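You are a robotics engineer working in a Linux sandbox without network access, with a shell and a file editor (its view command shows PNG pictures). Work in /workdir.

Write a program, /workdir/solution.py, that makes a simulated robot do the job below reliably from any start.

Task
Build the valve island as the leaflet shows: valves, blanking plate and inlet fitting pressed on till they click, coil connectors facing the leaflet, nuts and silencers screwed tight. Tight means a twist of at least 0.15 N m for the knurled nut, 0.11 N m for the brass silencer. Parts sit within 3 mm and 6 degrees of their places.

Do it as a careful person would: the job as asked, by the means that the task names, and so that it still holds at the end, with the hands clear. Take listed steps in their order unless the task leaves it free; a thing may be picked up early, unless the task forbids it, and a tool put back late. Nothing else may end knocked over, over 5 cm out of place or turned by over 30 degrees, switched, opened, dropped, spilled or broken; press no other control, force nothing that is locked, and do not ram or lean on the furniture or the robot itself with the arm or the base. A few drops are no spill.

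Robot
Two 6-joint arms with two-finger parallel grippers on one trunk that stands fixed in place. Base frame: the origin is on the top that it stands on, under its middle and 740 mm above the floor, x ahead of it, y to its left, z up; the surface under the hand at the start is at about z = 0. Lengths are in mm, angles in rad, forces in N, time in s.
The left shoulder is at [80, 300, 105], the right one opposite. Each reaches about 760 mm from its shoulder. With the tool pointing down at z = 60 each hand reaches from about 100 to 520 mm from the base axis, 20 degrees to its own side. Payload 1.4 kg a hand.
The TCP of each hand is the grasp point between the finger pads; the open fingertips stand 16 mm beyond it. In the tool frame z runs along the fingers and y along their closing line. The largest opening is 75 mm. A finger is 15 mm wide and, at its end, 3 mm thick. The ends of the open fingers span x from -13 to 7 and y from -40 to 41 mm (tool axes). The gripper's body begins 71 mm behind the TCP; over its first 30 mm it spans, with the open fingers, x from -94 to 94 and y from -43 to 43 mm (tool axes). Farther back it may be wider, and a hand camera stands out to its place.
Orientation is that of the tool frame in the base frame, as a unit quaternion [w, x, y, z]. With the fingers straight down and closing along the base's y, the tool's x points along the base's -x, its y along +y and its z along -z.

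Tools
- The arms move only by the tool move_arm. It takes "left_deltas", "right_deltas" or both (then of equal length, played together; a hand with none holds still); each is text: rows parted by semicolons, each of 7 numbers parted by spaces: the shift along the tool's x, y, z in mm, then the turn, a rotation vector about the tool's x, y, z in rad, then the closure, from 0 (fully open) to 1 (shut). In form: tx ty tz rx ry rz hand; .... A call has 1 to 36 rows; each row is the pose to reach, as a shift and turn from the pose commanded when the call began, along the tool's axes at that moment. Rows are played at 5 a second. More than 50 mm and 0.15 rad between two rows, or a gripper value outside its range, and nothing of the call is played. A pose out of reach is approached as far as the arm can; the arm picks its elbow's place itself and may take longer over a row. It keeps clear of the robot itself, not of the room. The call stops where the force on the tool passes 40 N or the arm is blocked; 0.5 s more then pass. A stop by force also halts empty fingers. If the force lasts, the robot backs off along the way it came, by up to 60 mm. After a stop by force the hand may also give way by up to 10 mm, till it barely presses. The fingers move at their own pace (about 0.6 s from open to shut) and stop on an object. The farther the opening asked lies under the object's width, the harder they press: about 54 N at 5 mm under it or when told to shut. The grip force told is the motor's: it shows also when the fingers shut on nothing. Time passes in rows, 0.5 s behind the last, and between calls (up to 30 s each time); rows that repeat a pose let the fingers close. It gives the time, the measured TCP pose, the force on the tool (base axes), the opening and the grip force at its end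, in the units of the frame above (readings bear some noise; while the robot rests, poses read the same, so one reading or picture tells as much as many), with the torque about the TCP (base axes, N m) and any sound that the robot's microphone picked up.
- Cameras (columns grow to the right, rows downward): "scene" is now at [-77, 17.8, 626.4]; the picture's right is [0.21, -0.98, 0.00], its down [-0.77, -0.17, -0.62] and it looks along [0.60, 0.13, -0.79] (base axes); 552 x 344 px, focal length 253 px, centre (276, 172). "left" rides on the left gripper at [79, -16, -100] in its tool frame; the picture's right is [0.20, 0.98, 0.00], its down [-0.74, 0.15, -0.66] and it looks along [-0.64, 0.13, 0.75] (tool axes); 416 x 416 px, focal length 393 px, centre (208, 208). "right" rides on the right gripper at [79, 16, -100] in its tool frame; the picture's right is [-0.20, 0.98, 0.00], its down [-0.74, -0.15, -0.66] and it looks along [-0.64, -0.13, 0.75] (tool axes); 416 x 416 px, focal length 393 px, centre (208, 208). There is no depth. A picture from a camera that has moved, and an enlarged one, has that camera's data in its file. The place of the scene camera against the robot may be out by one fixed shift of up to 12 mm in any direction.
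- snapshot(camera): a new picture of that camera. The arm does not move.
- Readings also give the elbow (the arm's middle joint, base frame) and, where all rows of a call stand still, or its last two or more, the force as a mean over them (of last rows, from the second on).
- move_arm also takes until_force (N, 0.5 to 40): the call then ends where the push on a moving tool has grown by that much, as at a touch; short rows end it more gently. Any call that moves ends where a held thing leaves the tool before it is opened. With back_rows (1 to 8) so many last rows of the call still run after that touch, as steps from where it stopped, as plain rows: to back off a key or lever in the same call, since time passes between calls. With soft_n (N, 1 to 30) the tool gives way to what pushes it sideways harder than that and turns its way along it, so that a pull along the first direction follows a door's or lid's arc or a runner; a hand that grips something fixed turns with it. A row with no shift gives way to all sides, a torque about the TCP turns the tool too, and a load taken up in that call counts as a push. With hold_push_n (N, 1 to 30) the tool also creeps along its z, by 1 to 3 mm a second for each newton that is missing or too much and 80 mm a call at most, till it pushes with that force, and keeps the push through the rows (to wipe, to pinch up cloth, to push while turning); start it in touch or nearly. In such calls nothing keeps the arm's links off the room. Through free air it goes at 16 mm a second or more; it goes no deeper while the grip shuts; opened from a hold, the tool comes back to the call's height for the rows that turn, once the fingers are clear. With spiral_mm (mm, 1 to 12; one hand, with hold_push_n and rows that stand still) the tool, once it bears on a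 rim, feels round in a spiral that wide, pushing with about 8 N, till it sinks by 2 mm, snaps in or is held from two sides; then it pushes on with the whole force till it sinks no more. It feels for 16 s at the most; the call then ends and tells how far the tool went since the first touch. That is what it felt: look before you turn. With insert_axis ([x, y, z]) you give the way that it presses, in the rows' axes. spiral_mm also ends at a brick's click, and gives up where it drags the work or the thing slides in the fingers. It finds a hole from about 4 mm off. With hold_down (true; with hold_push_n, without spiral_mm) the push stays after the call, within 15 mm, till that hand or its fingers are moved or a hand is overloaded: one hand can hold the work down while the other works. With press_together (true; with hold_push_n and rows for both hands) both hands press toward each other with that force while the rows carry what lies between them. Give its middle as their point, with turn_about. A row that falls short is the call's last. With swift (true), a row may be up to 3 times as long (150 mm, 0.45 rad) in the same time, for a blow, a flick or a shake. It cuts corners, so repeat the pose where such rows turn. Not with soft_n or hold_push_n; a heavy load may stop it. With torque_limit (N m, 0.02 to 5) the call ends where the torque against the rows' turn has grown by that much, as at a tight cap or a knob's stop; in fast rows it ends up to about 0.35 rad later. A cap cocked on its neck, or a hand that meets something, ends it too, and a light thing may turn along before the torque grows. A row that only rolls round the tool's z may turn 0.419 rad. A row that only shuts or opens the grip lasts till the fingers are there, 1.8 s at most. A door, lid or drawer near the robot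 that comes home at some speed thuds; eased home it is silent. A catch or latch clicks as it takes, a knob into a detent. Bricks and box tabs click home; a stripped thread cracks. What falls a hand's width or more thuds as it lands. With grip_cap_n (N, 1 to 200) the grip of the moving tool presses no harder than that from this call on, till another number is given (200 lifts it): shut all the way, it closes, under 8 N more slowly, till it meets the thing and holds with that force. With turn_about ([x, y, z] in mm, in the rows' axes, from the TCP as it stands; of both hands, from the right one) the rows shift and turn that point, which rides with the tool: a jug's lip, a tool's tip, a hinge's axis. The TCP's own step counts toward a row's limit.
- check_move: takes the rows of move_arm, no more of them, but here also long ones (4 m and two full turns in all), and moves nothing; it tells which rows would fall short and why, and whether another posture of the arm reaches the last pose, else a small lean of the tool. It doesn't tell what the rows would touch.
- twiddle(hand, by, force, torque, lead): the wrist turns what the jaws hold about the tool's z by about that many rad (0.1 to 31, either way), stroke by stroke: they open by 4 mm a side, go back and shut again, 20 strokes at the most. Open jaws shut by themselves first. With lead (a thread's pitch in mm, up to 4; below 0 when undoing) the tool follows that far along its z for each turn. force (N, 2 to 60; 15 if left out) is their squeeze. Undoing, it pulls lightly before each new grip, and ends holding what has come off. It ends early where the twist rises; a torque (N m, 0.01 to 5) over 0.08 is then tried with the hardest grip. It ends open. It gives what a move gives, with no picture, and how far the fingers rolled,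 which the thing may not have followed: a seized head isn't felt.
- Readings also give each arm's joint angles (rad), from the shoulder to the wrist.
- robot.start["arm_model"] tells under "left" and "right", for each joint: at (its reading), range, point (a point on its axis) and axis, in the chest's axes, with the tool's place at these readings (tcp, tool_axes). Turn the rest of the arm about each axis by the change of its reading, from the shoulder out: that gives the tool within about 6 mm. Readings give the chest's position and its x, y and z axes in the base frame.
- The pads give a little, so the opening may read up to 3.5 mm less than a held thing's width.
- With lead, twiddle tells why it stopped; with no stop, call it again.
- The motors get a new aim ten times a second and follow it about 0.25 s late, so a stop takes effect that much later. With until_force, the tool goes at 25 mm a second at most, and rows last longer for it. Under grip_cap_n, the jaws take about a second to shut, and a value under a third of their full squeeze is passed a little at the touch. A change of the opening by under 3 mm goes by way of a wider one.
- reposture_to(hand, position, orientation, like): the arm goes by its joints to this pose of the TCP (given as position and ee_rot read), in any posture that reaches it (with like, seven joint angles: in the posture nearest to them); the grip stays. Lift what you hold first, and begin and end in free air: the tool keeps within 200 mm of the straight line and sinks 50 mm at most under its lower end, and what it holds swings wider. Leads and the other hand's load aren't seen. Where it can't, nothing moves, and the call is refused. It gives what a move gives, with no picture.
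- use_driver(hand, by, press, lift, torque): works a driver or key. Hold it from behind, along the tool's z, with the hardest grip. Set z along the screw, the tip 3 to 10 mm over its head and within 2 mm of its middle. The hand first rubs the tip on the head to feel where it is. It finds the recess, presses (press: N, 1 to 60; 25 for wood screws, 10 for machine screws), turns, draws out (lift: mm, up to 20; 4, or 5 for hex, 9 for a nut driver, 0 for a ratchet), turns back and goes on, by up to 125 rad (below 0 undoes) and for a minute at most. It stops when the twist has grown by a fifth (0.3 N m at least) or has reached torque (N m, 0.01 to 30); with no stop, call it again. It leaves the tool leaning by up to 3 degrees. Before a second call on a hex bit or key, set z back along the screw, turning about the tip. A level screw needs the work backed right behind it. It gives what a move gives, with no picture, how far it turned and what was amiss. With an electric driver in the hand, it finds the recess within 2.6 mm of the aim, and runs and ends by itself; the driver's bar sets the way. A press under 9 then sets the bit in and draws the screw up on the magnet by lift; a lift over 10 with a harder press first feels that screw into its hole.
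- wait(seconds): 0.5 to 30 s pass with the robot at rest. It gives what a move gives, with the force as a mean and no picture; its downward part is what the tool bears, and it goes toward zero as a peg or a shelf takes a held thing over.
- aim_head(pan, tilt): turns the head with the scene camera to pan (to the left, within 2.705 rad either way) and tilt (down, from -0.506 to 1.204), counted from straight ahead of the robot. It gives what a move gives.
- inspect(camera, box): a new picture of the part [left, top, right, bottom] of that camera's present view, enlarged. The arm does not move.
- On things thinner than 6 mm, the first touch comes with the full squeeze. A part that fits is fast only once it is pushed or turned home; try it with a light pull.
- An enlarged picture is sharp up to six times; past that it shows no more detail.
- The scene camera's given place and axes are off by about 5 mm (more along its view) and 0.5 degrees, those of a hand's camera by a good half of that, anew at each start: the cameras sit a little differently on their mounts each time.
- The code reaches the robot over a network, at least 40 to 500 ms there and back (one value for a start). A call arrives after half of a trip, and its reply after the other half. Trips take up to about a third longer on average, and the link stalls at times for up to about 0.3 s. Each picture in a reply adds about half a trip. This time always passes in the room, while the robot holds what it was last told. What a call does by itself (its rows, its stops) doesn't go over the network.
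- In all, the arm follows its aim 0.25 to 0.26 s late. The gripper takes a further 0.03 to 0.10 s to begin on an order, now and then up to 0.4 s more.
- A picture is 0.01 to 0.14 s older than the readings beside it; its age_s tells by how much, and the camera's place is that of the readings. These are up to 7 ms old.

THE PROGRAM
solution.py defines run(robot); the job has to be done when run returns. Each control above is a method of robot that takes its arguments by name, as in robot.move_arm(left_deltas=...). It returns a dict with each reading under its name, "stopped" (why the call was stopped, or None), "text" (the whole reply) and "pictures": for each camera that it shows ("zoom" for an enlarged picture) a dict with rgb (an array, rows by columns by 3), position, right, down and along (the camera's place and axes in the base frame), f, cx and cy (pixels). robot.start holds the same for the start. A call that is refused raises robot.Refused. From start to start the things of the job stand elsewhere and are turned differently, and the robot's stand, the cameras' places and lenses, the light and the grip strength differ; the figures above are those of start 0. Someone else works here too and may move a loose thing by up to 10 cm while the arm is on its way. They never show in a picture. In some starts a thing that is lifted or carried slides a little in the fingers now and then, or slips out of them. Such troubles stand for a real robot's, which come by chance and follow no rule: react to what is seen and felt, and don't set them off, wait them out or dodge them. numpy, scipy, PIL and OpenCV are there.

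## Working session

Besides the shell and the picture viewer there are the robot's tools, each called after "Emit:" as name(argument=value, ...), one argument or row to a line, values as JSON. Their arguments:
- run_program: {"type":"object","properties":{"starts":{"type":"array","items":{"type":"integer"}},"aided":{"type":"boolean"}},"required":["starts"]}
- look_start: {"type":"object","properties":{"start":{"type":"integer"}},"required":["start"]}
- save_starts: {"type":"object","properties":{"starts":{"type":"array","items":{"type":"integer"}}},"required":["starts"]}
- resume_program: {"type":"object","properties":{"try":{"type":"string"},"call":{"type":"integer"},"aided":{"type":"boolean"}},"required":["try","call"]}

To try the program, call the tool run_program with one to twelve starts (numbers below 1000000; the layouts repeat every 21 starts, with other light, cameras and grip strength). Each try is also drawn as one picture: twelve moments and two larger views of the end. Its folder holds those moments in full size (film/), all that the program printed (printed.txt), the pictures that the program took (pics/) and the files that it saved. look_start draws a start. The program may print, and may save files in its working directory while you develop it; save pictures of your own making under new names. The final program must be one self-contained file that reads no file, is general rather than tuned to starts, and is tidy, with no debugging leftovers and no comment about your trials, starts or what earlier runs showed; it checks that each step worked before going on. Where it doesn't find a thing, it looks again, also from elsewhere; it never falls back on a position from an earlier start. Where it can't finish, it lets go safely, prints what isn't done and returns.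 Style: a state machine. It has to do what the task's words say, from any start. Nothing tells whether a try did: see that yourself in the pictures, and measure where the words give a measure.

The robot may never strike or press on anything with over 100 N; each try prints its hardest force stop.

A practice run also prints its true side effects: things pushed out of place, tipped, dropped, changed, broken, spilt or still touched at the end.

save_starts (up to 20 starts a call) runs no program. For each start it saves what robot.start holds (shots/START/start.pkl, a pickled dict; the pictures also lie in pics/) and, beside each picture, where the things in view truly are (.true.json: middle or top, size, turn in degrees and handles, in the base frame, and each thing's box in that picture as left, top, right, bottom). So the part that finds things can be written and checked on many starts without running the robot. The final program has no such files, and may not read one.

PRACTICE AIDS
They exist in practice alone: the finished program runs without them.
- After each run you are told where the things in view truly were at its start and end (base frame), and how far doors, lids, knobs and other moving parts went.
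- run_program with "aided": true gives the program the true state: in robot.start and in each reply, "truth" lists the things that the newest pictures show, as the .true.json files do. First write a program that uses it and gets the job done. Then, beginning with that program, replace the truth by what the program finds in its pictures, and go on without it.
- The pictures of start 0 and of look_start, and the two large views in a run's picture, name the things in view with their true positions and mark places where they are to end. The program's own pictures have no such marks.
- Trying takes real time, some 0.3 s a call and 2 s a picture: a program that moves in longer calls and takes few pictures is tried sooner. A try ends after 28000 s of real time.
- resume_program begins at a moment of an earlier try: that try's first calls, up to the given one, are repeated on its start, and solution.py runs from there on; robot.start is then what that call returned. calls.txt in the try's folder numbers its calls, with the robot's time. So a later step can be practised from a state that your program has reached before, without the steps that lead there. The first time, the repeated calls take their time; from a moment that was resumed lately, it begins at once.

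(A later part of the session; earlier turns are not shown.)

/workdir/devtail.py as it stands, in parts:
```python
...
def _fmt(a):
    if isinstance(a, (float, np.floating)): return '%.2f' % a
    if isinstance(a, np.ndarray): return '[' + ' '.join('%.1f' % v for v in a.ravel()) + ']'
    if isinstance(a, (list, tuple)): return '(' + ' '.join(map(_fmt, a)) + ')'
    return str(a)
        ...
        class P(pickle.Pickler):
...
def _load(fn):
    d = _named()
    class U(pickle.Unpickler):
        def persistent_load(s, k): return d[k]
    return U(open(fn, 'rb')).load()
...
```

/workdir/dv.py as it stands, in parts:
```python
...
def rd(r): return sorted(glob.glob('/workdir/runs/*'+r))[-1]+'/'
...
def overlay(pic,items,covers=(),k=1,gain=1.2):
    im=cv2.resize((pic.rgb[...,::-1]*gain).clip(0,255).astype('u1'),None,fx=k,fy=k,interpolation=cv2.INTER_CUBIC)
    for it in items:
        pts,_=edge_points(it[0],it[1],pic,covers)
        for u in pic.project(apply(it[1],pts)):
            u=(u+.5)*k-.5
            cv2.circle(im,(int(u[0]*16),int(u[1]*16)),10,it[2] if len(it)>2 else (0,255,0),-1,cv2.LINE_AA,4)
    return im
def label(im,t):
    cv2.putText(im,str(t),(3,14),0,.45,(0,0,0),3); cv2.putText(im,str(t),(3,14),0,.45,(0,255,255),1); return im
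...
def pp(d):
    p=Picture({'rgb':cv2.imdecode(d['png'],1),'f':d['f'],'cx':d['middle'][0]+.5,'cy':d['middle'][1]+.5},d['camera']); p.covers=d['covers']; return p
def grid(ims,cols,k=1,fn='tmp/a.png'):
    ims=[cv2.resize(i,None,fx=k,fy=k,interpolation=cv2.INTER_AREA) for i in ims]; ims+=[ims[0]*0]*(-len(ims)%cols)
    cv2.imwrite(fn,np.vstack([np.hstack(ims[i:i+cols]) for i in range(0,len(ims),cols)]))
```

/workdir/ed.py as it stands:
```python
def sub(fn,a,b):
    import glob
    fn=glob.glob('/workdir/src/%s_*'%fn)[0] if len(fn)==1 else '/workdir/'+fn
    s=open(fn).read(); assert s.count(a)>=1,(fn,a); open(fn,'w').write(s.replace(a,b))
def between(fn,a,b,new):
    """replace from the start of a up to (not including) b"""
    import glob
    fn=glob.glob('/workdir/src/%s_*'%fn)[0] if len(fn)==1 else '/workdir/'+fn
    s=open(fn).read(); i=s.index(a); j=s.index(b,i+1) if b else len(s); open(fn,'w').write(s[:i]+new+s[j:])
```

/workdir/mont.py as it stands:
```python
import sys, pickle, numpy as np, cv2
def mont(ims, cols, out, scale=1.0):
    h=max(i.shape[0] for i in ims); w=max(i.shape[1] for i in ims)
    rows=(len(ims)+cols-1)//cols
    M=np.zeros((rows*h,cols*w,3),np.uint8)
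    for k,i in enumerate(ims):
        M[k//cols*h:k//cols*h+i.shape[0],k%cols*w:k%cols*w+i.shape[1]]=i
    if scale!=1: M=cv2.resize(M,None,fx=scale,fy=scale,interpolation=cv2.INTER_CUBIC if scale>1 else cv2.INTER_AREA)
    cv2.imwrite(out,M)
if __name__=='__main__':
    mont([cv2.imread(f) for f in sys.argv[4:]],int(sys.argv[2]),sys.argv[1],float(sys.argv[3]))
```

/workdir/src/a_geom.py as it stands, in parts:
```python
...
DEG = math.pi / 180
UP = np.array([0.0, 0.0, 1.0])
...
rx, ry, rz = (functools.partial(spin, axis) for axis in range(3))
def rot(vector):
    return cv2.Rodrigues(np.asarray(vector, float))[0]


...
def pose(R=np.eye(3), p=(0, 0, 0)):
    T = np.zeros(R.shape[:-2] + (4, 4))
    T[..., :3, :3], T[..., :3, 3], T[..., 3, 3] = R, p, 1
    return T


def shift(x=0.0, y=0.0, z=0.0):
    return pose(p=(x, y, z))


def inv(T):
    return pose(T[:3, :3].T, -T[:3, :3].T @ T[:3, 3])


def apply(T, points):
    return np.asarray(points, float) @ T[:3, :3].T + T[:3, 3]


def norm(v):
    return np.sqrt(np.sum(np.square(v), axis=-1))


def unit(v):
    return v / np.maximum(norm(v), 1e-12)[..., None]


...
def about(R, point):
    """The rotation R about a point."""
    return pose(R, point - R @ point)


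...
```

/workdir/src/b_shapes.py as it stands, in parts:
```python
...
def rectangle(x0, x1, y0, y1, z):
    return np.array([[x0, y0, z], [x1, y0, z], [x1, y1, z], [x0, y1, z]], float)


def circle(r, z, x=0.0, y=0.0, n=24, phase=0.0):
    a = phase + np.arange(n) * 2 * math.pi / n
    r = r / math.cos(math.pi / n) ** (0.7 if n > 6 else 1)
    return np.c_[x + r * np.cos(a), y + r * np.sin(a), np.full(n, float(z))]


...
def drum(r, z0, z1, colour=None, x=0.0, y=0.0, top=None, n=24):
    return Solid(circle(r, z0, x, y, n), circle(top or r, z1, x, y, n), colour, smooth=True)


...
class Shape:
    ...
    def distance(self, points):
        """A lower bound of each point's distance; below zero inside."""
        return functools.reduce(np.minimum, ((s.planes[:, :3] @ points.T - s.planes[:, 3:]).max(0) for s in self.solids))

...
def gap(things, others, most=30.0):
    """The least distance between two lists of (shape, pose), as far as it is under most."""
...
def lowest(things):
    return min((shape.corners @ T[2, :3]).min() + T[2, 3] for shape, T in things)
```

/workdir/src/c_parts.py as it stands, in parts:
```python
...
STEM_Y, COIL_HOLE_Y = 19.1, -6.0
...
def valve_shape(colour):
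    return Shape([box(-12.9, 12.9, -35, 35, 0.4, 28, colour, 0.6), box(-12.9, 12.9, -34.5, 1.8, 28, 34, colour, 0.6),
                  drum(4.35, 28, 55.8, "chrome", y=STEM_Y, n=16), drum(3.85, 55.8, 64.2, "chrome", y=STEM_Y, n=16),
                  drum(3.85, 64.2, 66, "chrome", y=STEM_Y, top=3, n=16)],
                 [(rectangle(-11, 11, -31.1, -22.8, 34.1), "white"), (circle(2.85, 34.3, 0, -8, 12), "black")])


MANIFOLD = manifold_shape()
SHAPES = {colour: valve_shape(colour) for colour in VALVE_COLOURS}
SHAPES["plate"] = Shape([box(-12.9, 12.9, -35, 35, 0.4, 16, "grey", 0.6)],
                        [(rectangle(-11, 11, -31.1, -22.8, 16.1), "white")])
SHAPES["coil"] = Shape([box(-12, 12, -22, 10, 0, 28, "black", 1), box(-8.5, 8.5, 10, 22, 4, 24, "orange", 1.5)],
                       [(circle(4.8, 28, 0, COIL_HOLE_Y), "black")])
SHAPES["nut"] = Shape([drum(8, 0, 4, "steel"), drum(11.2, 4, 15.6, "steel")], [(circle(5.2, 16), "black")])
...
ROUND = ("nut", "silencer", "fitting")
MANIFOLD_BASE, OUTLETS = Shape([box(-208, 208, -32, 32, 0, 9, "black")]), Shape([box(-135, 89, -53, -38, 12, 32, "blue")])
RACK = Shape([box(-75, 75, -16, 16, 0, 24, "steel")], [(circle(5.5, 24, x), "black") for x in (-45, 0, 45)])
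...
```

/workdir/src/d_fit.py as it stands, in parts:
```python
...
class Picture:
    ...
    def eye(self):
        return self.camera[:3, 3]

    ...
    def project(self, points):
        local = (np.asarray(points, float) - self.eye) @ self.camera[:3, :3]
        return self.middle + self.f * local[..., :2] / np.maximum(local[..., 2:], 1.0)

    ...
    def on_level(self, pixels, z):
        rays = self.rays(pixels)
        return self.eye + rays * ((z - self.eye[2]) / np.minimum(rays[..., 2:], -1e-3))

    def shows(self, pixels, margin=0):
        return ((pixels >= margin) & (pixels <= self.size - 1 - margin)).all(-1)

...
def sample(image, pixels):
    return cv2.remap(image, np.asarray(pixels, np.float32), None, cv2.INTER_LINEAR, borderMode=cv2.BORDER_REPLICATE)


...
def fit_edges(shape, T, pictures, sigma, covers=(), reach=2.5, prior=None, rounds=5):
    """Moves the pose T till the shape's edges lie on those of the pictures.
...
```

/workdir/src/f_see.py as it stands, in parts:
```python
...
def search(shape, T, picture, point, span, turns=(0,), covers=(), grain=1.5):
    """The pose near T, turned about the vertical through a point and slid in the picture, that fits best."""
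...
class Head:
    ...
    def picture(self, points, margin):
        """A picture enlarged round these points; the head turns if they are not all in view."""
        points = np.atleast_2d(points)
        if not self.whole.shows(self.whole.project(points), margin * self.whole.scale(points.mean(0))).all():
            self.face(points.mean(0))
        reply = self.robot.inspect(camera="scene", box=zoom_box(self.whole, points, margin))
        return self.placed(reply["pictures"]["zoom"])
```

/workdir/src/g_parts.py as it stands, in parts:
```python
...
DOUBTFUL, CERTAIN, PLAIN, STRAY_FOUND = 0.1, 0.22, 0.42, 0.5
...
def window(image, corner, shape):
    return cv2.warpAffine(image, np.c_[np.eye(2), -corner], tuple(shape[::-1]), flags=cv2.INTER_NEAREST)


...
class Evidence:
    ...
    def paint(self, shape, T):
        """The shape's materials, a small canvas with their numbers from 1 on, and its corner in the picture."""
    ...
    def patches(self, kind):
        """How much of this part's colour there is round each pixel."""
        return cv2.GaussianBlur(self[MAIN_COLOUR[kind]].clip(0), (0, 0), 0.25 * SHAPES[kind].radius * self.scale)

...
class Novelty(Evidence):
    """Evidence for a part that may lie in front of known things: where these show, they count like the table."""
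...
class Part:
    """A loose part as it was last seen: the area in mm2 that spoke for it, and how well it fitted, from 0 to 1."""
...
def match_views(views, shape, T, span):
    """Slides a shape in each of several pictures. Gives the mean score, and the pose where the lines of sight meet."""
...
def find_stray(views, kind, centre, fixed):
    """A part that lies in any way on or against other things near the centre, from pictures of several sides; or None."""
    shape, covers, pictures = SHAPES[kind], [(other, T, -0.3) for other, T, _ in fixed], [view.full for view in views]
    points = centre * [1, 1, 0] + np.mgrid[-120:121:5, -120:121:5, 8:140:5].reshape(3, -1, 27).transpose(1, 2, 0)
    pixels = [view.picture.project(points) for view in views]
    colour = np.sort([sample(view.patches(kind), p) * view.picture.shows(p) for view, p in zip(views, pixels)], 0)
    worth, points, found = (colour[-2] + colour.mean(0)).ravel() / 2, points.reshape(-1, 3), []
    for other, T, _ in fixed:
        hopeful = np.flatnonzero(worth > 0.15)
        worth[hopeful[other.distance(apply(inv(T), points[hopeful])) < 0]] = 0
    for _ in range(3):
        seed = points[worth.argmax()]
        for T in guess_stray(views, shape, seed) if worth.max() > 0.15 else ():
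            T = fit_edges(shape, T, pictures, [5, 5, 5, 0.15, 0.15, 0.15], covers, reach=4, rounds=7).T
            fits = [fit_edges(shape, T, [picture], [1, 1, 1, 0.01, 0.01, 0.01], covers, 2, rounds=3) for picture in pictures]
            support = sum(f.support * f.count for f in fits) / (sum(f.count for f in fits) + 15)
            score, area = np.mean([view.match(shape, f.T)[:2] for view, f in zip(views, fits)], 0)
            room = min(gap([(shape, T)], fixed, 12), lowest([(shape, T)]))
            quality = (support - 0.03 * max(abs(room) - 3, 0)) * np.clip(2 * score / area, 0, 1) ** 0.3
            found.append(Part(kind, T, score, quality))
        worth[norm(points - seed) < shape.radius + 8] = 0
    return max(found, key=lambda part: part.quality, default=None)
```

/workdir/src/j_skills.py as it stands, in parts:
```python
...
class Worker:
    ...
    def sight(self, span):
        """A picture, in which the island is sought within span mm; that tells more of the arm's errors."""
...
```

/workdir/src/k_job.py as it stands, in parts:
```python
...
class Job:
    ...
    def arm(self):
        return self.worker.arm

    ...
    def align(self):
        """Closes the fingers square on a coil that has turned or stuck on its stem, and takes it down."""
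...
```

View /workdir/tmp/a.png

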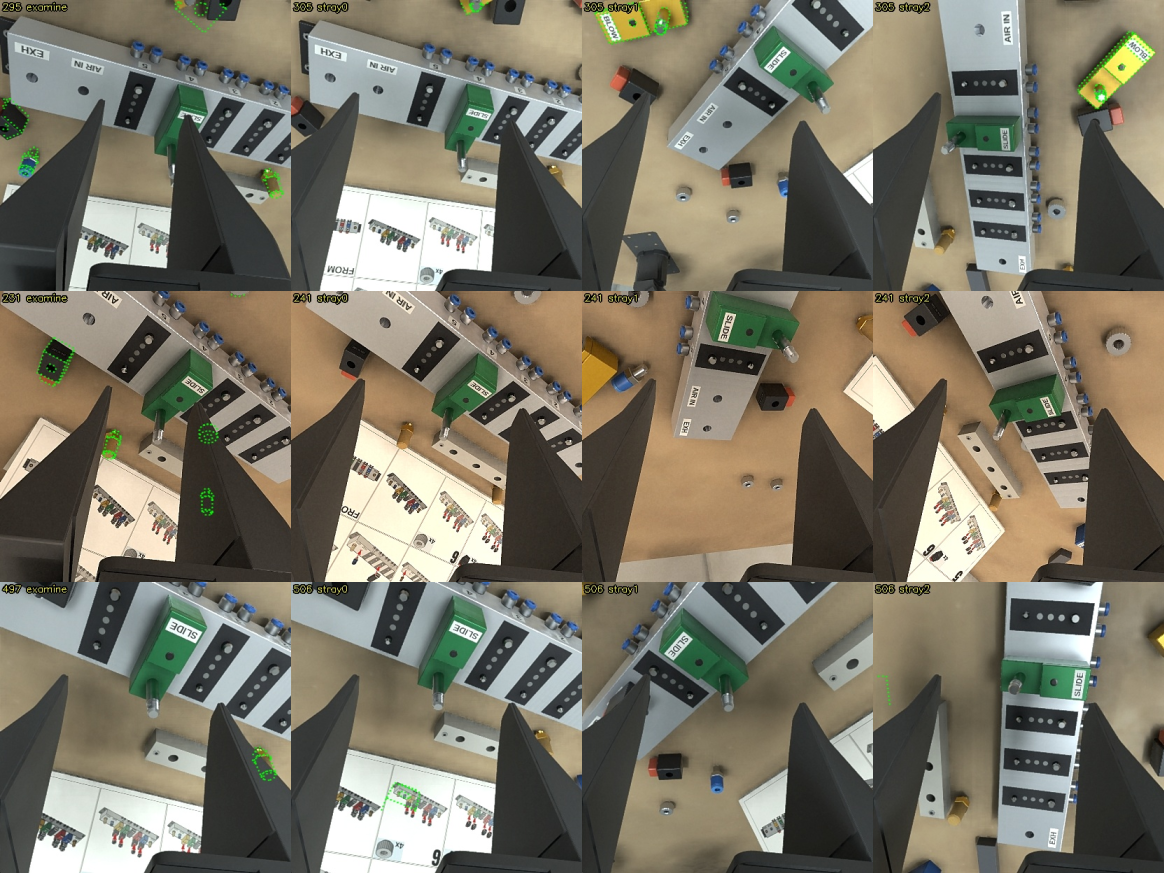

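```bash
cd /workdir && cat > tstray.py <<'E'
exec(open("dv.py").read())
from multiprocessing import Pool
key=sys.argv[1]
def one(f):
    d=_load(f); J=d['job']; W=J.world; kind=d['kind']; t=d['t']; c=np.array(t['centre']); ps=[pp(z) for z in d[key]]
    fixed = W.fixtures[:2]+[(RACK,W.M@shift(-100,125),2)]+W.fixtures[3:] + [(OUTLETS, W.M, 2)] + [(s.shape, W.M @ s.seat, 2) for s in W.slots if s.filled]+[(p.shape,p.T,2) for p in W.loose if p is not J.part and p.quality>CERTAIN]
    t0=time.process_time()
    s=find_stray([Novelty(p,J.arm.table,c,fixed+p.covers) for p in ps],kind,c,fixed,*([25 if key=='zooms' else 130] if len(sys.argv)>2 else []))
    txt='%s %s %.0fs '%(f[14:-4],kind,time.process_time()-t0)+(_fmt([s.quality,s.middle-c,int(math.acos(s.T[2,2])/DEG),t['tilt']]) if s else 'NONE')
    return txt,[label(overlay(p,[(s.shape,s.T)] if s else []),f[14:-4] if i==0 else '') for i,p in enumerate(ps)]
with Pool(2) as P: R=P.map(one,[f for f in sorted(glob.glob('runs/04*/d[01]*.pkl')) if re.search(os.environ.get('ONLY',''),f)],1)
print('\n'.join(r[0] for r in R)); grid(sum((r[1] for r in R),[]),9 if len(R)>6 else 6,.45 if len(R)>6 else .6)
E
./py tstray.py zooms
```

```text
100/d0262 blue 16s (0.81 [-1.9 -2.4 -0.5] 38 39)
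106/d0494 coil 9s (0.76 [-5.6 2.1 -0.5] 178 0)
106/d0752 nut 10s (0.42 [-3.5 1.9 0.3] 97 90)
111/d0485 nut 9s (0.10 [4.1 -39.2 50.0] 68 180)
114/d0197 yellow 29s (0.83 [-11.2 4.1 0.7] 139 140)
114/d0471 nut 12s (0.43 [-10.2 4.6 3.1] 177 0)
118/d0152 yellow 26s (0.88 [-3.3 5.6 0.5] 144 145)
66/d0369 plate 9s (-0.00 [-32.5 3.8 79.8] 86 173)
66/d0533 fitting 11s (0.80 [-4.5 5.7 0.3] 89 90)
71/d0106 silencer 15s (0.82 [1.5 3.6 -0.0] 0 0)
71/d0338 plate 13s (0.65 [1.6 3.2 0.5] 90 90)
71/d0518 fitting 15s (-0.08 [-9.5 2.8 9.2] 105 0)
86/d0246 blue 24s (0.46 [-33.7 33.0 21.7] 99 90)
86/d0604 nut 10s (0.33 [-6.6 4.4 1.5] 152 49)
94/d0209 red 24s (0.89 [-4.1 -0.1 1.9] 15 16)
94/d0297 coil 15s (0.80 [-3.4 -0.5 0.3] 89 90)
94/d0723 nut 10s (0.12 [-3.0 -0.3 7.4] 125 0)
```

View /workdir/tmp/a.png

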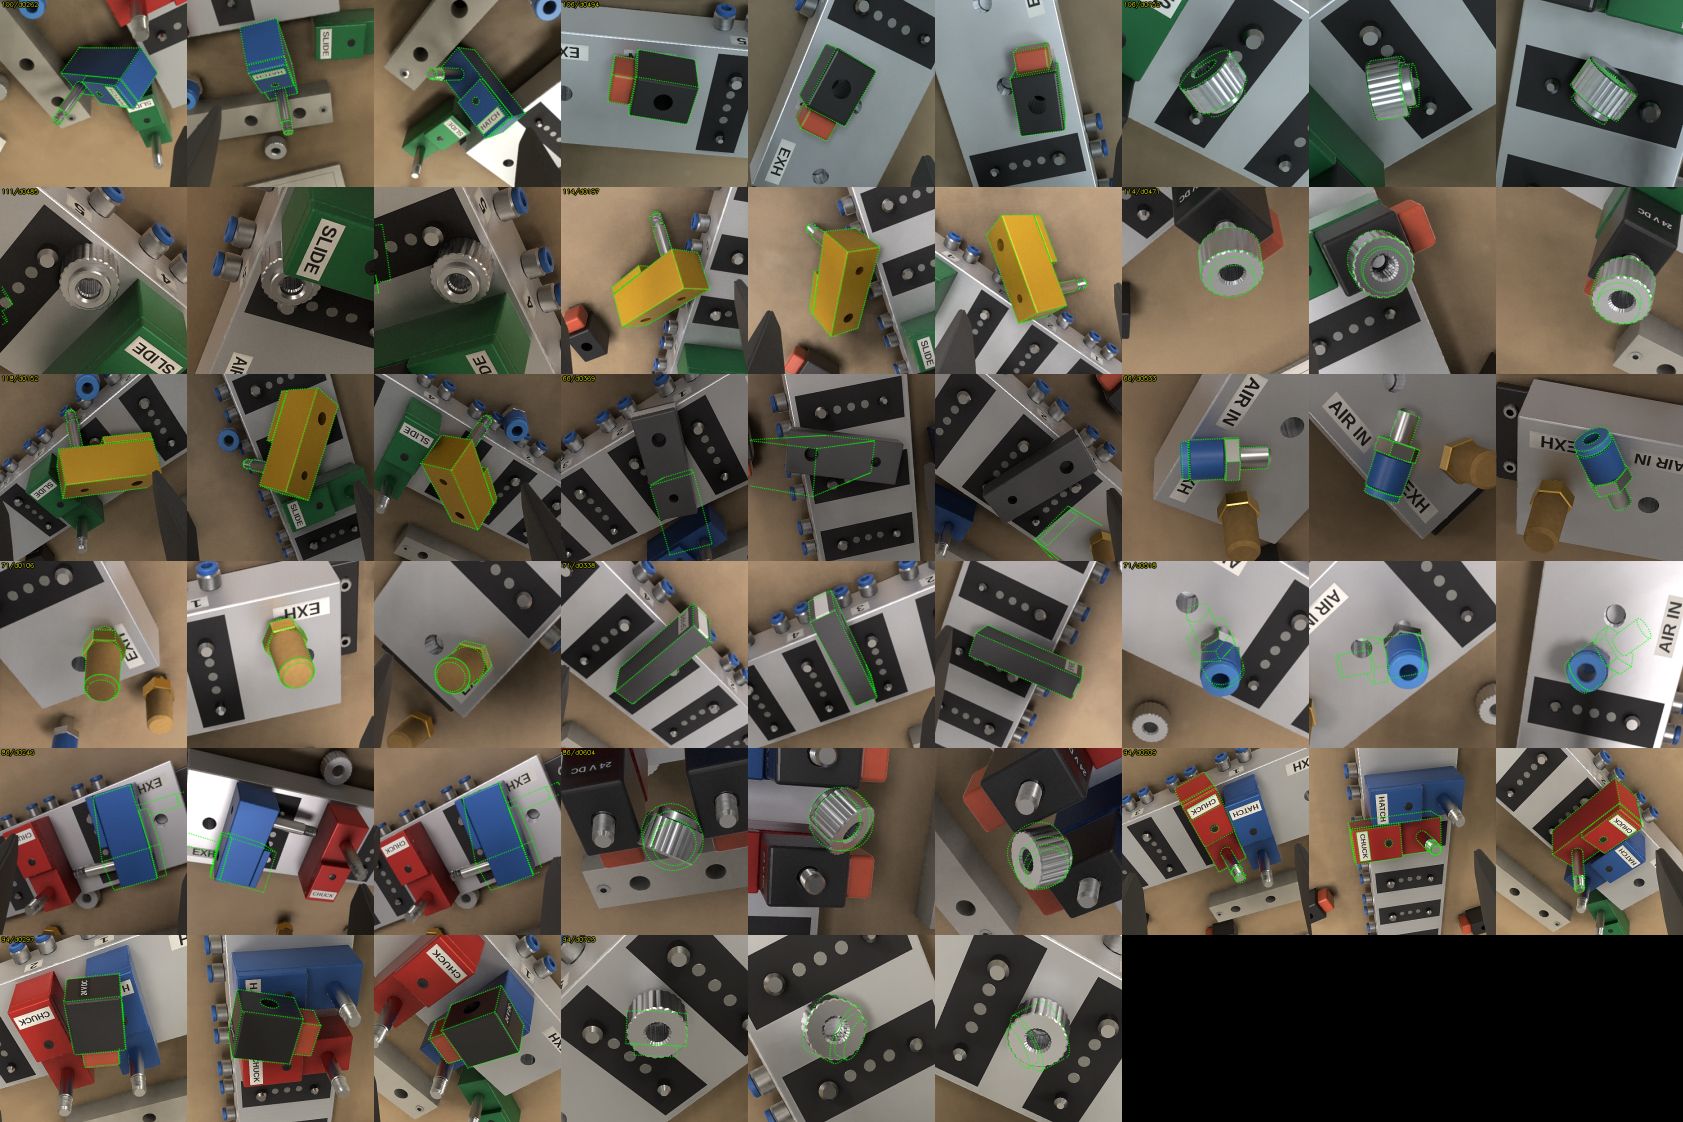

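```bash
cd /workdir && sed -n 1,150p src/b_shapes.py | sed -n 45,150p; sed -n 60,120p src/a_geom.py | grep -A6 "def spun_like\|def apart\|def about"
```

```text
        """Which points this body, grown on all sides, hides from the eye."""
        hidden = np.zeros(len(points), bool)
        rays = points - eye
        near = norm(np.cross(unit(rays), self.centre - eye)) < self.radius + 2 * max(grow, 0)
        if near.any():
            room = self.planes[:, 3] + grow - self.planes[:, :3] @ eye
            pace = rays[near] @ self.planes[:, :3].T
            t = room / np.where(np.abs(pace) < 1e-9, 1e-9, pace)
            enter = np.where(pace <= -1e-9, t, 0).max(1)
            hidden[near] = enter < np.where(pace > -1e-9, t, 1).min(1).clip(None, 1)
        return hidden


def rectangle(x0, x1, y0, y1, z):
    return np.array([[x0, y0, z], [x1, y0, z], [x1, y1, z], [x0, y1, z]], float)


def circle(r, z, x=0.0, y=0.0, n=24, phase=0.0):
    a = phase + np.arange(n) * 2 * math.pi / n
    r = r / math.cos(math.pi / n) ** (0.7 if n > 6 else 1)
    return np.c_[x + r * np.cos(a), y + r * np.sin(a), np.full(n, float(z))]


def box(x0, x1, y0, y1, z0, z1, colour=None, fillet=0.0):
    return Solid(rectangle(x0, x1, y0, y1, z0), rectangle(x0, x1, y0, y1, z1), colour, fillet=fillet)


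def drum(r, z0, z1, colour=None, x=0.0, y=0.0, top=None, n=24):
    return Solid(circle(r, z0, x, y, n), circle(top or r, z1, x, y, n), colour, smooth=True)


def hexagon(flats, z0, z1, colour):
    return Solid(*(circle(flats / 2, z, n=6, phase=math.pi / 2) for z in (z0, z1)), colour)


class Shape:
    """Solids, with flat marks on them: rings that run counter-clockwise as seen from outside, and a colour."""

    def __init__(self, solids, marks=()):
        self.solids, self.marks = list(solids), list(marks)
        self.corners = np.vstack([s.corners for s in self.solids])
        self.low, self.high = self.corners.min(0), self.corners.max(0)
        self.centre = (self.low + self.high) / 2
        self.radius = norm(self.corners - self.centre).max()
        self.mark_normals = [np.cross(r[1] - r[0], r[2] - r[1]) for r, _ in self.marks]
        self.stack_axis = np.ptp([s.centre for s in self.solids], axis=0).argmax()

    def rim(self):
        """Points all along the edges."""
        spacing = 3 + self.radius / 20
        points = np.vstack([np.linspace(a, b, int(norm(b - a) / spacing) + 2)
                            for s in self.solids for a, b in s.corners[s.edges[:, :2]]])
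        points = np.vstack([self.corners, points])
        return points[np.unique(np.round(points / 2.5), axis=0, return_index=True)[1]]

    def distance(self, points):
        """A lower bound of each point's distance; below zero inside."""
        return functools.reduce(np.minimum, ((s.planes[:, :3] @ points.T - s.planes[:, 3:]).max(0) for s in self.solids))

    def seen_marks(self, eye):
        return [m for m, normal in zip(self.marks, self.mark_normals) if normal @ (eye - m[0][0]) > 0]

    def seen_edges(self, eye):
        rings = [np.stack([ring, np.roll(ring, -1, 0), 0 * ring], 1) for ring, _ in self.seen_marks(eye)]
        return np.concatenate([s.seen_edges(eye) for s in self.solids] + rings)

    def hides(self, points, eye, grow):
        hidden = np.zeros(len(points), bool)
        if (norm(np.cross(unit(points - eye), self.centre - eye)) < self.radius + 2 * max(grow, 0)).any():
            for solid in self.solids:
                hidden |= solid.hides(points, eye, grow)
        return hidden


class Outline:
    """Lines through rows of points that are in sight from anywhere; it is fitted like a shape."""

    def __init__(self, lines):
        self.edges = np.array([(a, b, 0 * a) for line in np.array(lines, float) for a, b in zip(line, line[1:])])

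    def seen_edges(self, eye):
        return self.edges

    def hides(self, points, eye, grow):
        return np.zeros(len(points), bool)


def gap(things, others, most=30.0):
    """The least distance between two lists of (shape, pose), as far as it is under most."""
    for (a, A, *_), (b, B, *_) in itertools.product(things, others):
        between = A[:3, :3] @ a.centre + A[:3, 3] - B[:3, :3] @ b.centre - B[:3, 3]
        if between @ between < (a.radius + b.radius + most) ** 2:
            D = inv(B) @ A
            for shape, points in ((b, apply(D, a.rim)), (a, (b.rim - D[:3, 3]) @ D[:3, :3])):
                points = points[((points > shape.low - max(most, 0)) & (points < shape.high + max(most, 0))).all(1)]
                if len(points):
                    most = min(most, shape.distance(points).min())
    return most


def lowest(things):
    return min((shape.corners @ T[2, :3]).min() + T[2, 3] for shape, T in things)


def about(R, point):
    """The rotation R about a point."""
    return pose(R, point - R @ point)


def nudge(T, d):
    """T shifted by d[:3] and turned about its own origin by d[3:], both in the outer frame's axes."""
--
def apart(A, B, lever=50.0):
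    """How far one pose or many lie from the pose B, a turn counting by what it does at the end of a lever."""
    turned = 3 - np.sum(A[..., :3, :3] * B[:3, :3], (-1, -2))
    return np.sqrt(norm(A[..., :3, 3] - B[:3, 3]) ** 2 + lever ** 2 * np.abs(turned))


def spun_like(T, model):
    """T turned about its own z till its x lies as near as it can to that of the model."""
    return T @ pose(rz(yaw_of(inv(T) @ model)))


def align(a, b):
    """The least rotation that takes the unit vector a to b."""
```

```bash
cd /workdir && cat > tmp/e.py <<'E'
from ed import *
sub('c','''(circle(2.85, 34.3, 0, -8, 12), "black")])''','''(circle(2.85, 34.3, 0, -8, 12), "black"), *PIN_HOLES])''')
sub('c','''[(rectangle(-11, 11, -31.1, -22.8, 16.1), "white")])''','''[(rectangle(-11, 11, -31.1, -22.8, 16.1), "white"), *PIN_HOLES])''')
sub('c','''[(circle(4.8, 28, 0, COIL_HOLE_Y), "black")])''','''[(circle(4.8, z, 0, COIL_HOLE_Y)[::way], "black") for z, way in ((28, 1), (0, -1))])''')
sub('c''' drum(11.2, 4, 15.6, "steel")], [(circle(5.2, 16), "black")])''',''' drum(11.2, 4, 15.6, "steel")],
                      [(circle(5.2, 16), "black"), (circle(5.2, 0)[::-1], "black")])''')
sub('c','''VALVE_COLOURS = ("blue", "red", "green", "yellow")
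''','''VALVE_COLOURS = ("blue", "red", "green", "yellow")
PIN_HOLES = [(circle(r, 0.3, 0, y, 12)[::-1], "black") for y, r in ((-20, 4.3), (20, 3.1))]
''')
sub('d','''def slide_scores(shape''','''@functools.lru_cache(maxsize=4)
def edge_maps(picture, k):
    """For twelve directions, how plainly an edge runs across them at each pixel of the picture made k times smaller."""
    tones = picture.tones[:picture.size[1] // k * k, :picture.size[0] // k * k]
    small = cv2.resize(tones, tuple(picture.size // k), interpolation=cv2.INTER_AREA)
    gx, gy = (cv2.Sobel(small, cv2.CV_32F, *d, scale=0.25) for d in ((1, 0), (0, 1)))
    across = np.array([norm(gx * math.cos(a) + gy * math.sin(a)) for a in np.arange(12) * math.pi / 12])
    return np.clip(across - 1.5 * np.roll(across, 6, 0), 0, None) / (across + 0.15)


def slide_scores(shape''')
between('d','''    tones = picture.tones[:picture.size[1] // k * k, :picture.size[0] // k * k]
    small = cv2.resize(tones, tuple(picture.size // k), interpolation=cv2.INTER_AREA)
    gx, gy = (cv2.Sobel(small, cv2.CV_32F, *d, scale=0.25) for d in ((1, 0), (0, 1)))
    maps = []''','''    bins = np.round''','''    maps = np.pad(edge_maps(picture, k), [(0,), (n + 1,), (n + 1,)])
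''')
between('g','''    def match(self, shape, T, span=0.0):''','''    def stands_out''','''    def slid(self, shape, T, n):
        """A shape's scores in mm2 as it is slid in the picture by up to n pixels, and its area."""
        names, canvas, corner = self.paint(shape, T)
        scores = sum(cv2.matchTemplate(window(self[name], corner - n, np.add(canvas.shape, 2 * n)),
                                       np.float32(canvas == i + 1), cv2.TM_CCORR) for i, name in enumerate(names))
        return scores / self.scale ** 2, np.count_nonzero(canvas) / self.scale ** 2

    def match(self, shape, T, span=0.0):
        """Slides a shape over the table by up to span mm. Gives its best score, its area and its pose there."""
        n, middle = int(span * self.scale), apply(T, shape.centre)
        scores, area = self.slid(shape, T, n)
        moved = self.picture.on_level(self.picture.project(middle) + cv2.minMaxLoc(scores)[3] - n, middle[2]) - middle
        return scores.max(), area, shift(*moved) @ T

''')
between('g','def match_views',None,'''def match_views(views, shape, T, span):
    """Shifts a shape by up to span mm to where its colours and edges suit several pictures best. Gives score and pose."""
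    middle, total = apply(T, shape.centre), 0
    steps = np.mgrid[(slice(-span, span, (int(span) | 1) * 1j + 2j),) * 3].reshape(3, -1).T
    steps = steps[norm(steps) <= span]
    for view in views:
        edges = slide_scores(shape, T, view.picture, span, 1)[0]
        colours, area = view.slid(shape, T, len(edges) // 2)
        slides = view.picture.project(middle + steps) - view.picture.project(middle)
        total = total + sample(edges + 0.5 * colours / max(area, 1), slides[None] + len(edges) // 2)[0]
    return total.max() / len(views), shift(*steps[total.argmax()]) @ T


def guess_stray(views, kind, seed):
    """The few poses near the seed, of all the ways that a part can be turned, that suit the pictures best."""
    shape, guesses = SHAPES[kind], []
    ups = [up for up in itertools.product((-1, 1e-6, 1), repeat=3) if norm(up) > 0.5]
    for up in ry(np.linspace(1e-6, math.pi - 1e-6, 7))[..., 2] if kind in ROUND else unit(np.array(ups)):
        for yaw in range(0, 1 if kind in ROUND and abs(up[2]) > 0.99 else 360, 15 if np.abs(up).max() > 0.99 else 30):
            R = rz(yaw * DEG) @ align(up, UP)
            guesses.append(match_views(views, shape, pose(R, seed - R @ shape.centre), 10 + 0.3 * shape.radius))
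    guesses = sorted(guesses, key=lambda guess: -guess[0])[:10]
    for step, axis in itertools.product((12, 6), np.eye(3)):
        guesses = [max(guess, *(match_views(views, shape, about(rot(axis * a * DEG), apply(guess[1], shape.centre)) @ guess[1], 4)
                                for a in (-step, step)), key=lambda guess: guess[0]) for guess in guesses]
    return guesses


def stray_seeds(views, kind, centre, span, fixed):
    """The places on or by the table and the fixed things at which several pictures show something new of a part's colour."""
    radius = SHAPES[kind].radius
    points = centre * [1, 1, 0] + np.mgrid[-span:span + 1:5, -span:span + 1:5, 8:140:5].reshape(3, -1, 27).transpose(1, 2, 0)
    pixels = [view.picture.project(points) for view in views]
    colour = np.sort([sample(view.patches(kind), p) * view.picture.shows(p) for view, p in zip(views, pixels)], 0)
    worth = (colour[-2] + colour.mean(0)) / 2
    worth, points = worth[worth > 0.1], points[worth > 0.1]
    room = np.min([points[:, 2]] + [other.distance(apply(inv(T), points)) for other, T, _ in fixed], 0)
    worth[(room < 3) | (room > 0.7 * radius + 5)] = 0
    while worth.any():
        seed = points[worth.argmax()]
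        worth[norm(points - seed) < radius + 8] = 0
        yield seed


def find_stray(views, kind, centre, fixed, span):
    """A part that lies in any way on or against other things near the centre, from pictures of several sides; or None."""
    shape, covers, pictures = SHAPES[kind], [(other, T, -0.3) for other, T, _ in fixed], [view.full for view in views]
    seeds, found = itertools.islice(stray_seeds(views, kind, centre, span, fixed), int(2 + span / shape.radius / 2)), []
    guesses = sorted((guess for seed in seeds for guess in guess_stray(views, kind, seed)), key=lambda guess: -guess[0])
    for (_, T), twin in itertools.product(guesses[:12], twins(kind)):
        T = fit_edges(shape, T @ twin, pictures, [5, 5, 5, 0.15, 0.15, 0.15], covers, reach=4, rounds=7).T
        fits = [fit_edges(shape, T, [picture], [1, 1, 1, 0.01, 0.01, 0.01], covers, 2, rounds=3) for picture in pictures]
        support = sum(f.support * f.count for f in fits) / (sum(f.count for f in fits) + 15)
        room = min(gap([(shape, T)], fixed, 12), lowest([(shape, T)]))
        found.append(Part(kind, T, support * views[0].match(shape, T)[1], support - 0.03 * max(abs(room) - 3, 0)))
    return max(found, key=lambda part: part.quality, default=None)


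''')
sub('c','''@functools.lru_cache(maxsize=128)
def finger_shape''','''def twins(kind):
    """The turns of a part after which it looks much the same; the first is none."""
    axes = {"plate": (0, 1, 2), "coil": (1,), "nut": (0,)}.get(kind, ())
    centre = 9.8 * UP if kind == "nut" else SHAPES[kind].centre
    return [pose()] + [about(rot(math.pi * np.eye(3)[axis]), centre) for axis in axes]


@functools.lru_cache(maxsize=128)
def finger_shape''')
E
./py tmp/e.py; ./py tstray.py zooms 1 > tmp/z.txt; cp tmp/a.png tmp/b.png; ./py tstray.py pics 1 | cut -d' ' -f3- | paste tmp/z.txt -
```

```text
  File "/workdir/tmp/e.py", line 5
    sub('c''' drum(11.2, 4, 15.6, "steel")], [(circle(5.2, 16), "black")])''',''' drum(11.2, 4, 15.6, "steel")],
                                          ^
SyntaxError: closing parenthesis ']' does not match opening parenthesis '('
multiprocessing.pool.RemoteTraceback: 
"""
Traceback (most recent call last):
  File "/workdir/tstray.py", line 8, in one
    s=find_stray([Novelty(p,J.arm.table,c,fixed+p.covers) for p in ps],kind,c,fixed,*([25 if key=='zooms' else 130] if len(sys.argv)>2 else []))
TypeError: find_stray() takes 4 positional arguments but 5 were given
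"""

The above exception was the direct cause of the following exception:

Traceback (most recent call last):
  File "/workdir/tstray.py", line 11, in <module>
    with Pool(2) as P: R=P.map(one,[f for f in sorted(glob.glob('runs/04*/d[01]*.pkl')) if re.search(os.environ.get('ONLY',''),f)],1)
                         ~~~~~^^^^^^^^^^^^^^^^^^^^^^^^^^^^^^^^^^^^^^^^^^^^^^^^^^^^^^^^^^^^^^^^^^^^^^^^^^^^^^^^^^^^^^^^^^^^^^^^^^^^^^^
TypeError: find_stray() takes 4 positional arguments but 5 were given
multiprocessing.pool.RemoteTraceback: 
"""
Traceback (most recent call last):
  File "/workdir/tstray.py", line 8, in one
    s=find_stray([Novelty(p,J.arm.table,c,fixed+p.covers) for p in ps],kind,c,fixed,*([25 if key=='zooms' else 130] if len(sys.argv)>2 else []))
TypeError: find_stray() takes 4 positional arguments but 5 were given
"""

The above exception was the direct cause of the following exception:

Traceback (most recent call last):
  File "/workdir/tstray.py", line 11, in <module>
    with Pool(2) as P: R=P.map(one,[f for f in sorted(glob.glob('runs/04*/d[01]*.pkl')) if re.search(os.environ.get('ONLY',''),f)],1)
                         ~~~~~^^^^^^^^^^^^^^^^^^^^^^^^^^^^^^^^^^^^^^^^^^^^^^^^^^^^^^^^^^^^^^^^^^^^^^^^^^^^^^^^^^^^^^^^^^^^^^^^^^^^^^^
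TypeError: find_stray() takes 4 positional arguments but 5 were given
```

```bash
cd /workdir && sed -i "s/^sub('c''' drum/sub('c',''' drum/" tmp/e.py && ./py tmp/e.py && cat > ts <<'E'
#!/bin/bash
./py tstray.py zooms 1 2>&1 | tail -${N:-17} > tmp/z.txt; cp tmp/a.png tmp/b.png; ./py tstray.py pics 1 2>&1 | tail -${N:-17} | cut -d' ' -f3- | paste tmp/z.txt - | cut -c1-150
E
chmod +x ts; ./ts
```

```text
100/d0262 blue 19s (0.81 [-1.9 -2.4 -0.5] 38 39)	26s (0.78 [-1.8 -2.4 -0.7] 38 39)
106/d0494 coil 7s (0.77 [-5.6 2.0 -0.9] 179 0)	11s (0.88 [-5.5 2.2 -0.6] 1 0)
106/d0752 nut 6s (0.80 [-4.5 1.5 -0.2] 89 90)	7s (0.84 [-4.4 1.4 -0.5] 89 90)
111/d0485 nut 5s (0.46 [-6.0 23.3 38.9] 29 180)	7s (0.38 [28.2 89.6 2.3] 48 180)
114/d0197 yellow 18s (0.84 [-11.2 4.1 0.7] 139 140)	26s (0.82 [-11.1 4.2 0.5] 139 140)
114/d0471 nut 6s (0.87 [-10.2 4.8 -0.8] 0 0)	9s (0.80 [-10.5 4.6 -0.4] 1 0)
118/d0152 yellow 19s (0.89 [-3.2 5.6 0.5] 144 145)	25s (0.41 [-10.7 8.7 16.9] 78 145)
66/d0369 plate 15s (0.95 [-4.2 7.0 0.7] 172 173)	17s (0.87 [-4.2 6.9 0.6] 172 173)
66/d0533 fitting 3s (0.79 [-4.5 5.6 0.2] 89 90)	3s (0.88 [-4.6 5.5 0.0] 90 90)
71/d0106 silencer 5s (0.82 [1.5 3.6 -0.0] 0 0)	5s (0.79 [1.6 3.9 -0.2] 1 0)
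71/d0338 plate 15s (0.84 [1.5 3.3 0.4] 89 90)	16s (0.82 [1.5 3.3 0.3] 89 90)
71/d0518 fitting 3s (0.84 [1.5 3.1 1.1] 0 0)	5s (0.70 [1.6 3.1 0.9] 0 0)
86/d0246 blue 10s (0.64 [-5.0 7.1 3.7] 89 90)	26s (0.58 [-3.8 5.3 8.8] 77 90)
86/d0604 nut 6s (0.82 [-7.4 4.1 0.1] 48 49)	10s (0.79 [-7.3 4.1 -0.0] 49 49)
94/d0209 red 19s (0.89 [-4.1 -0.1 1.9] 15 16)	27s (0.89 [-4.0 -0.2 1.6] 15 16)
94/d0297 coil 12s (0.80 [-3.4 -0.5 0.1] 90 90)	19s (0.90 [-3.5 -0.5 0.1] 90 90)
94/d0723 nut 5s (0.91 [-3.9 0.1 0.3] 0 0)	8s (0.80 [-3.7 0.2 0.2] 1 0)
```

```bash
cd /workdir && cat > tmp/s8.py <<'E'
exec(open("dv.py").read())
ims=[]
for f in ('111/d0485','94/d0723'):
    d=_load('runs/040_start%s.pkl'%f); J=d['job']; W=J.world; c=np.array(d['t']['centre'])
    fixed = W.fixtures + [(OUTLETS, W.M, 2)] + [(s.shape, W.M @ s.seat, 2) for s in W.slots if s.filled]
    for z in d['pics'][::2]:
        p=pp(z); v=Novelty(p,J.arm.table,c,fixed+p.covers); m=cv2.resize(v.patches('nut'),(416,416))
        ims+=[overlay(p,[]),np.dstack([(m*400).clip(0,255).astype('u1')]*3)]
d=rd('040_start118'); ims+=[cv2.imread(f) for f in sorted(glob.glob(d+'o02[56]*sight.jpg'))[:4]]
d=_load('runs/040_start86/d0246.pkl'); ims+=[overlay(pp(z),[(MANIFOLD,d['job'].world.M)]) for z in d['pics']]
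grid(ims,4,.7)
E
./py tmp/s8.py; grep -A14 "LANDED blue" runs/040_start86/log.txt | grep ^sight; grep -h "^sight" runs/040_start[6789]*/log.txt runs/040_start10*/log.txt runs/040_start11[14]/log.txt | awk '{printf "%.1f\n",$2-0.05}' | sort | uniq -c | tr '\n' ' '
```

```text
sight 0.71 435 [-3.5 -3.9 1.6 0.1 -0.0 -0.1]
sight 0.86 629 [4.8 0.7 -0.1 -0.5 0.4 0.0]
sight 0.72 495 [-5.4 -3.5 2.1 0.0 -0.2 -0.1]
     32 -0.1       1 0.4       1 0.5      16 0.7     131 0.8     228 0.9 
```

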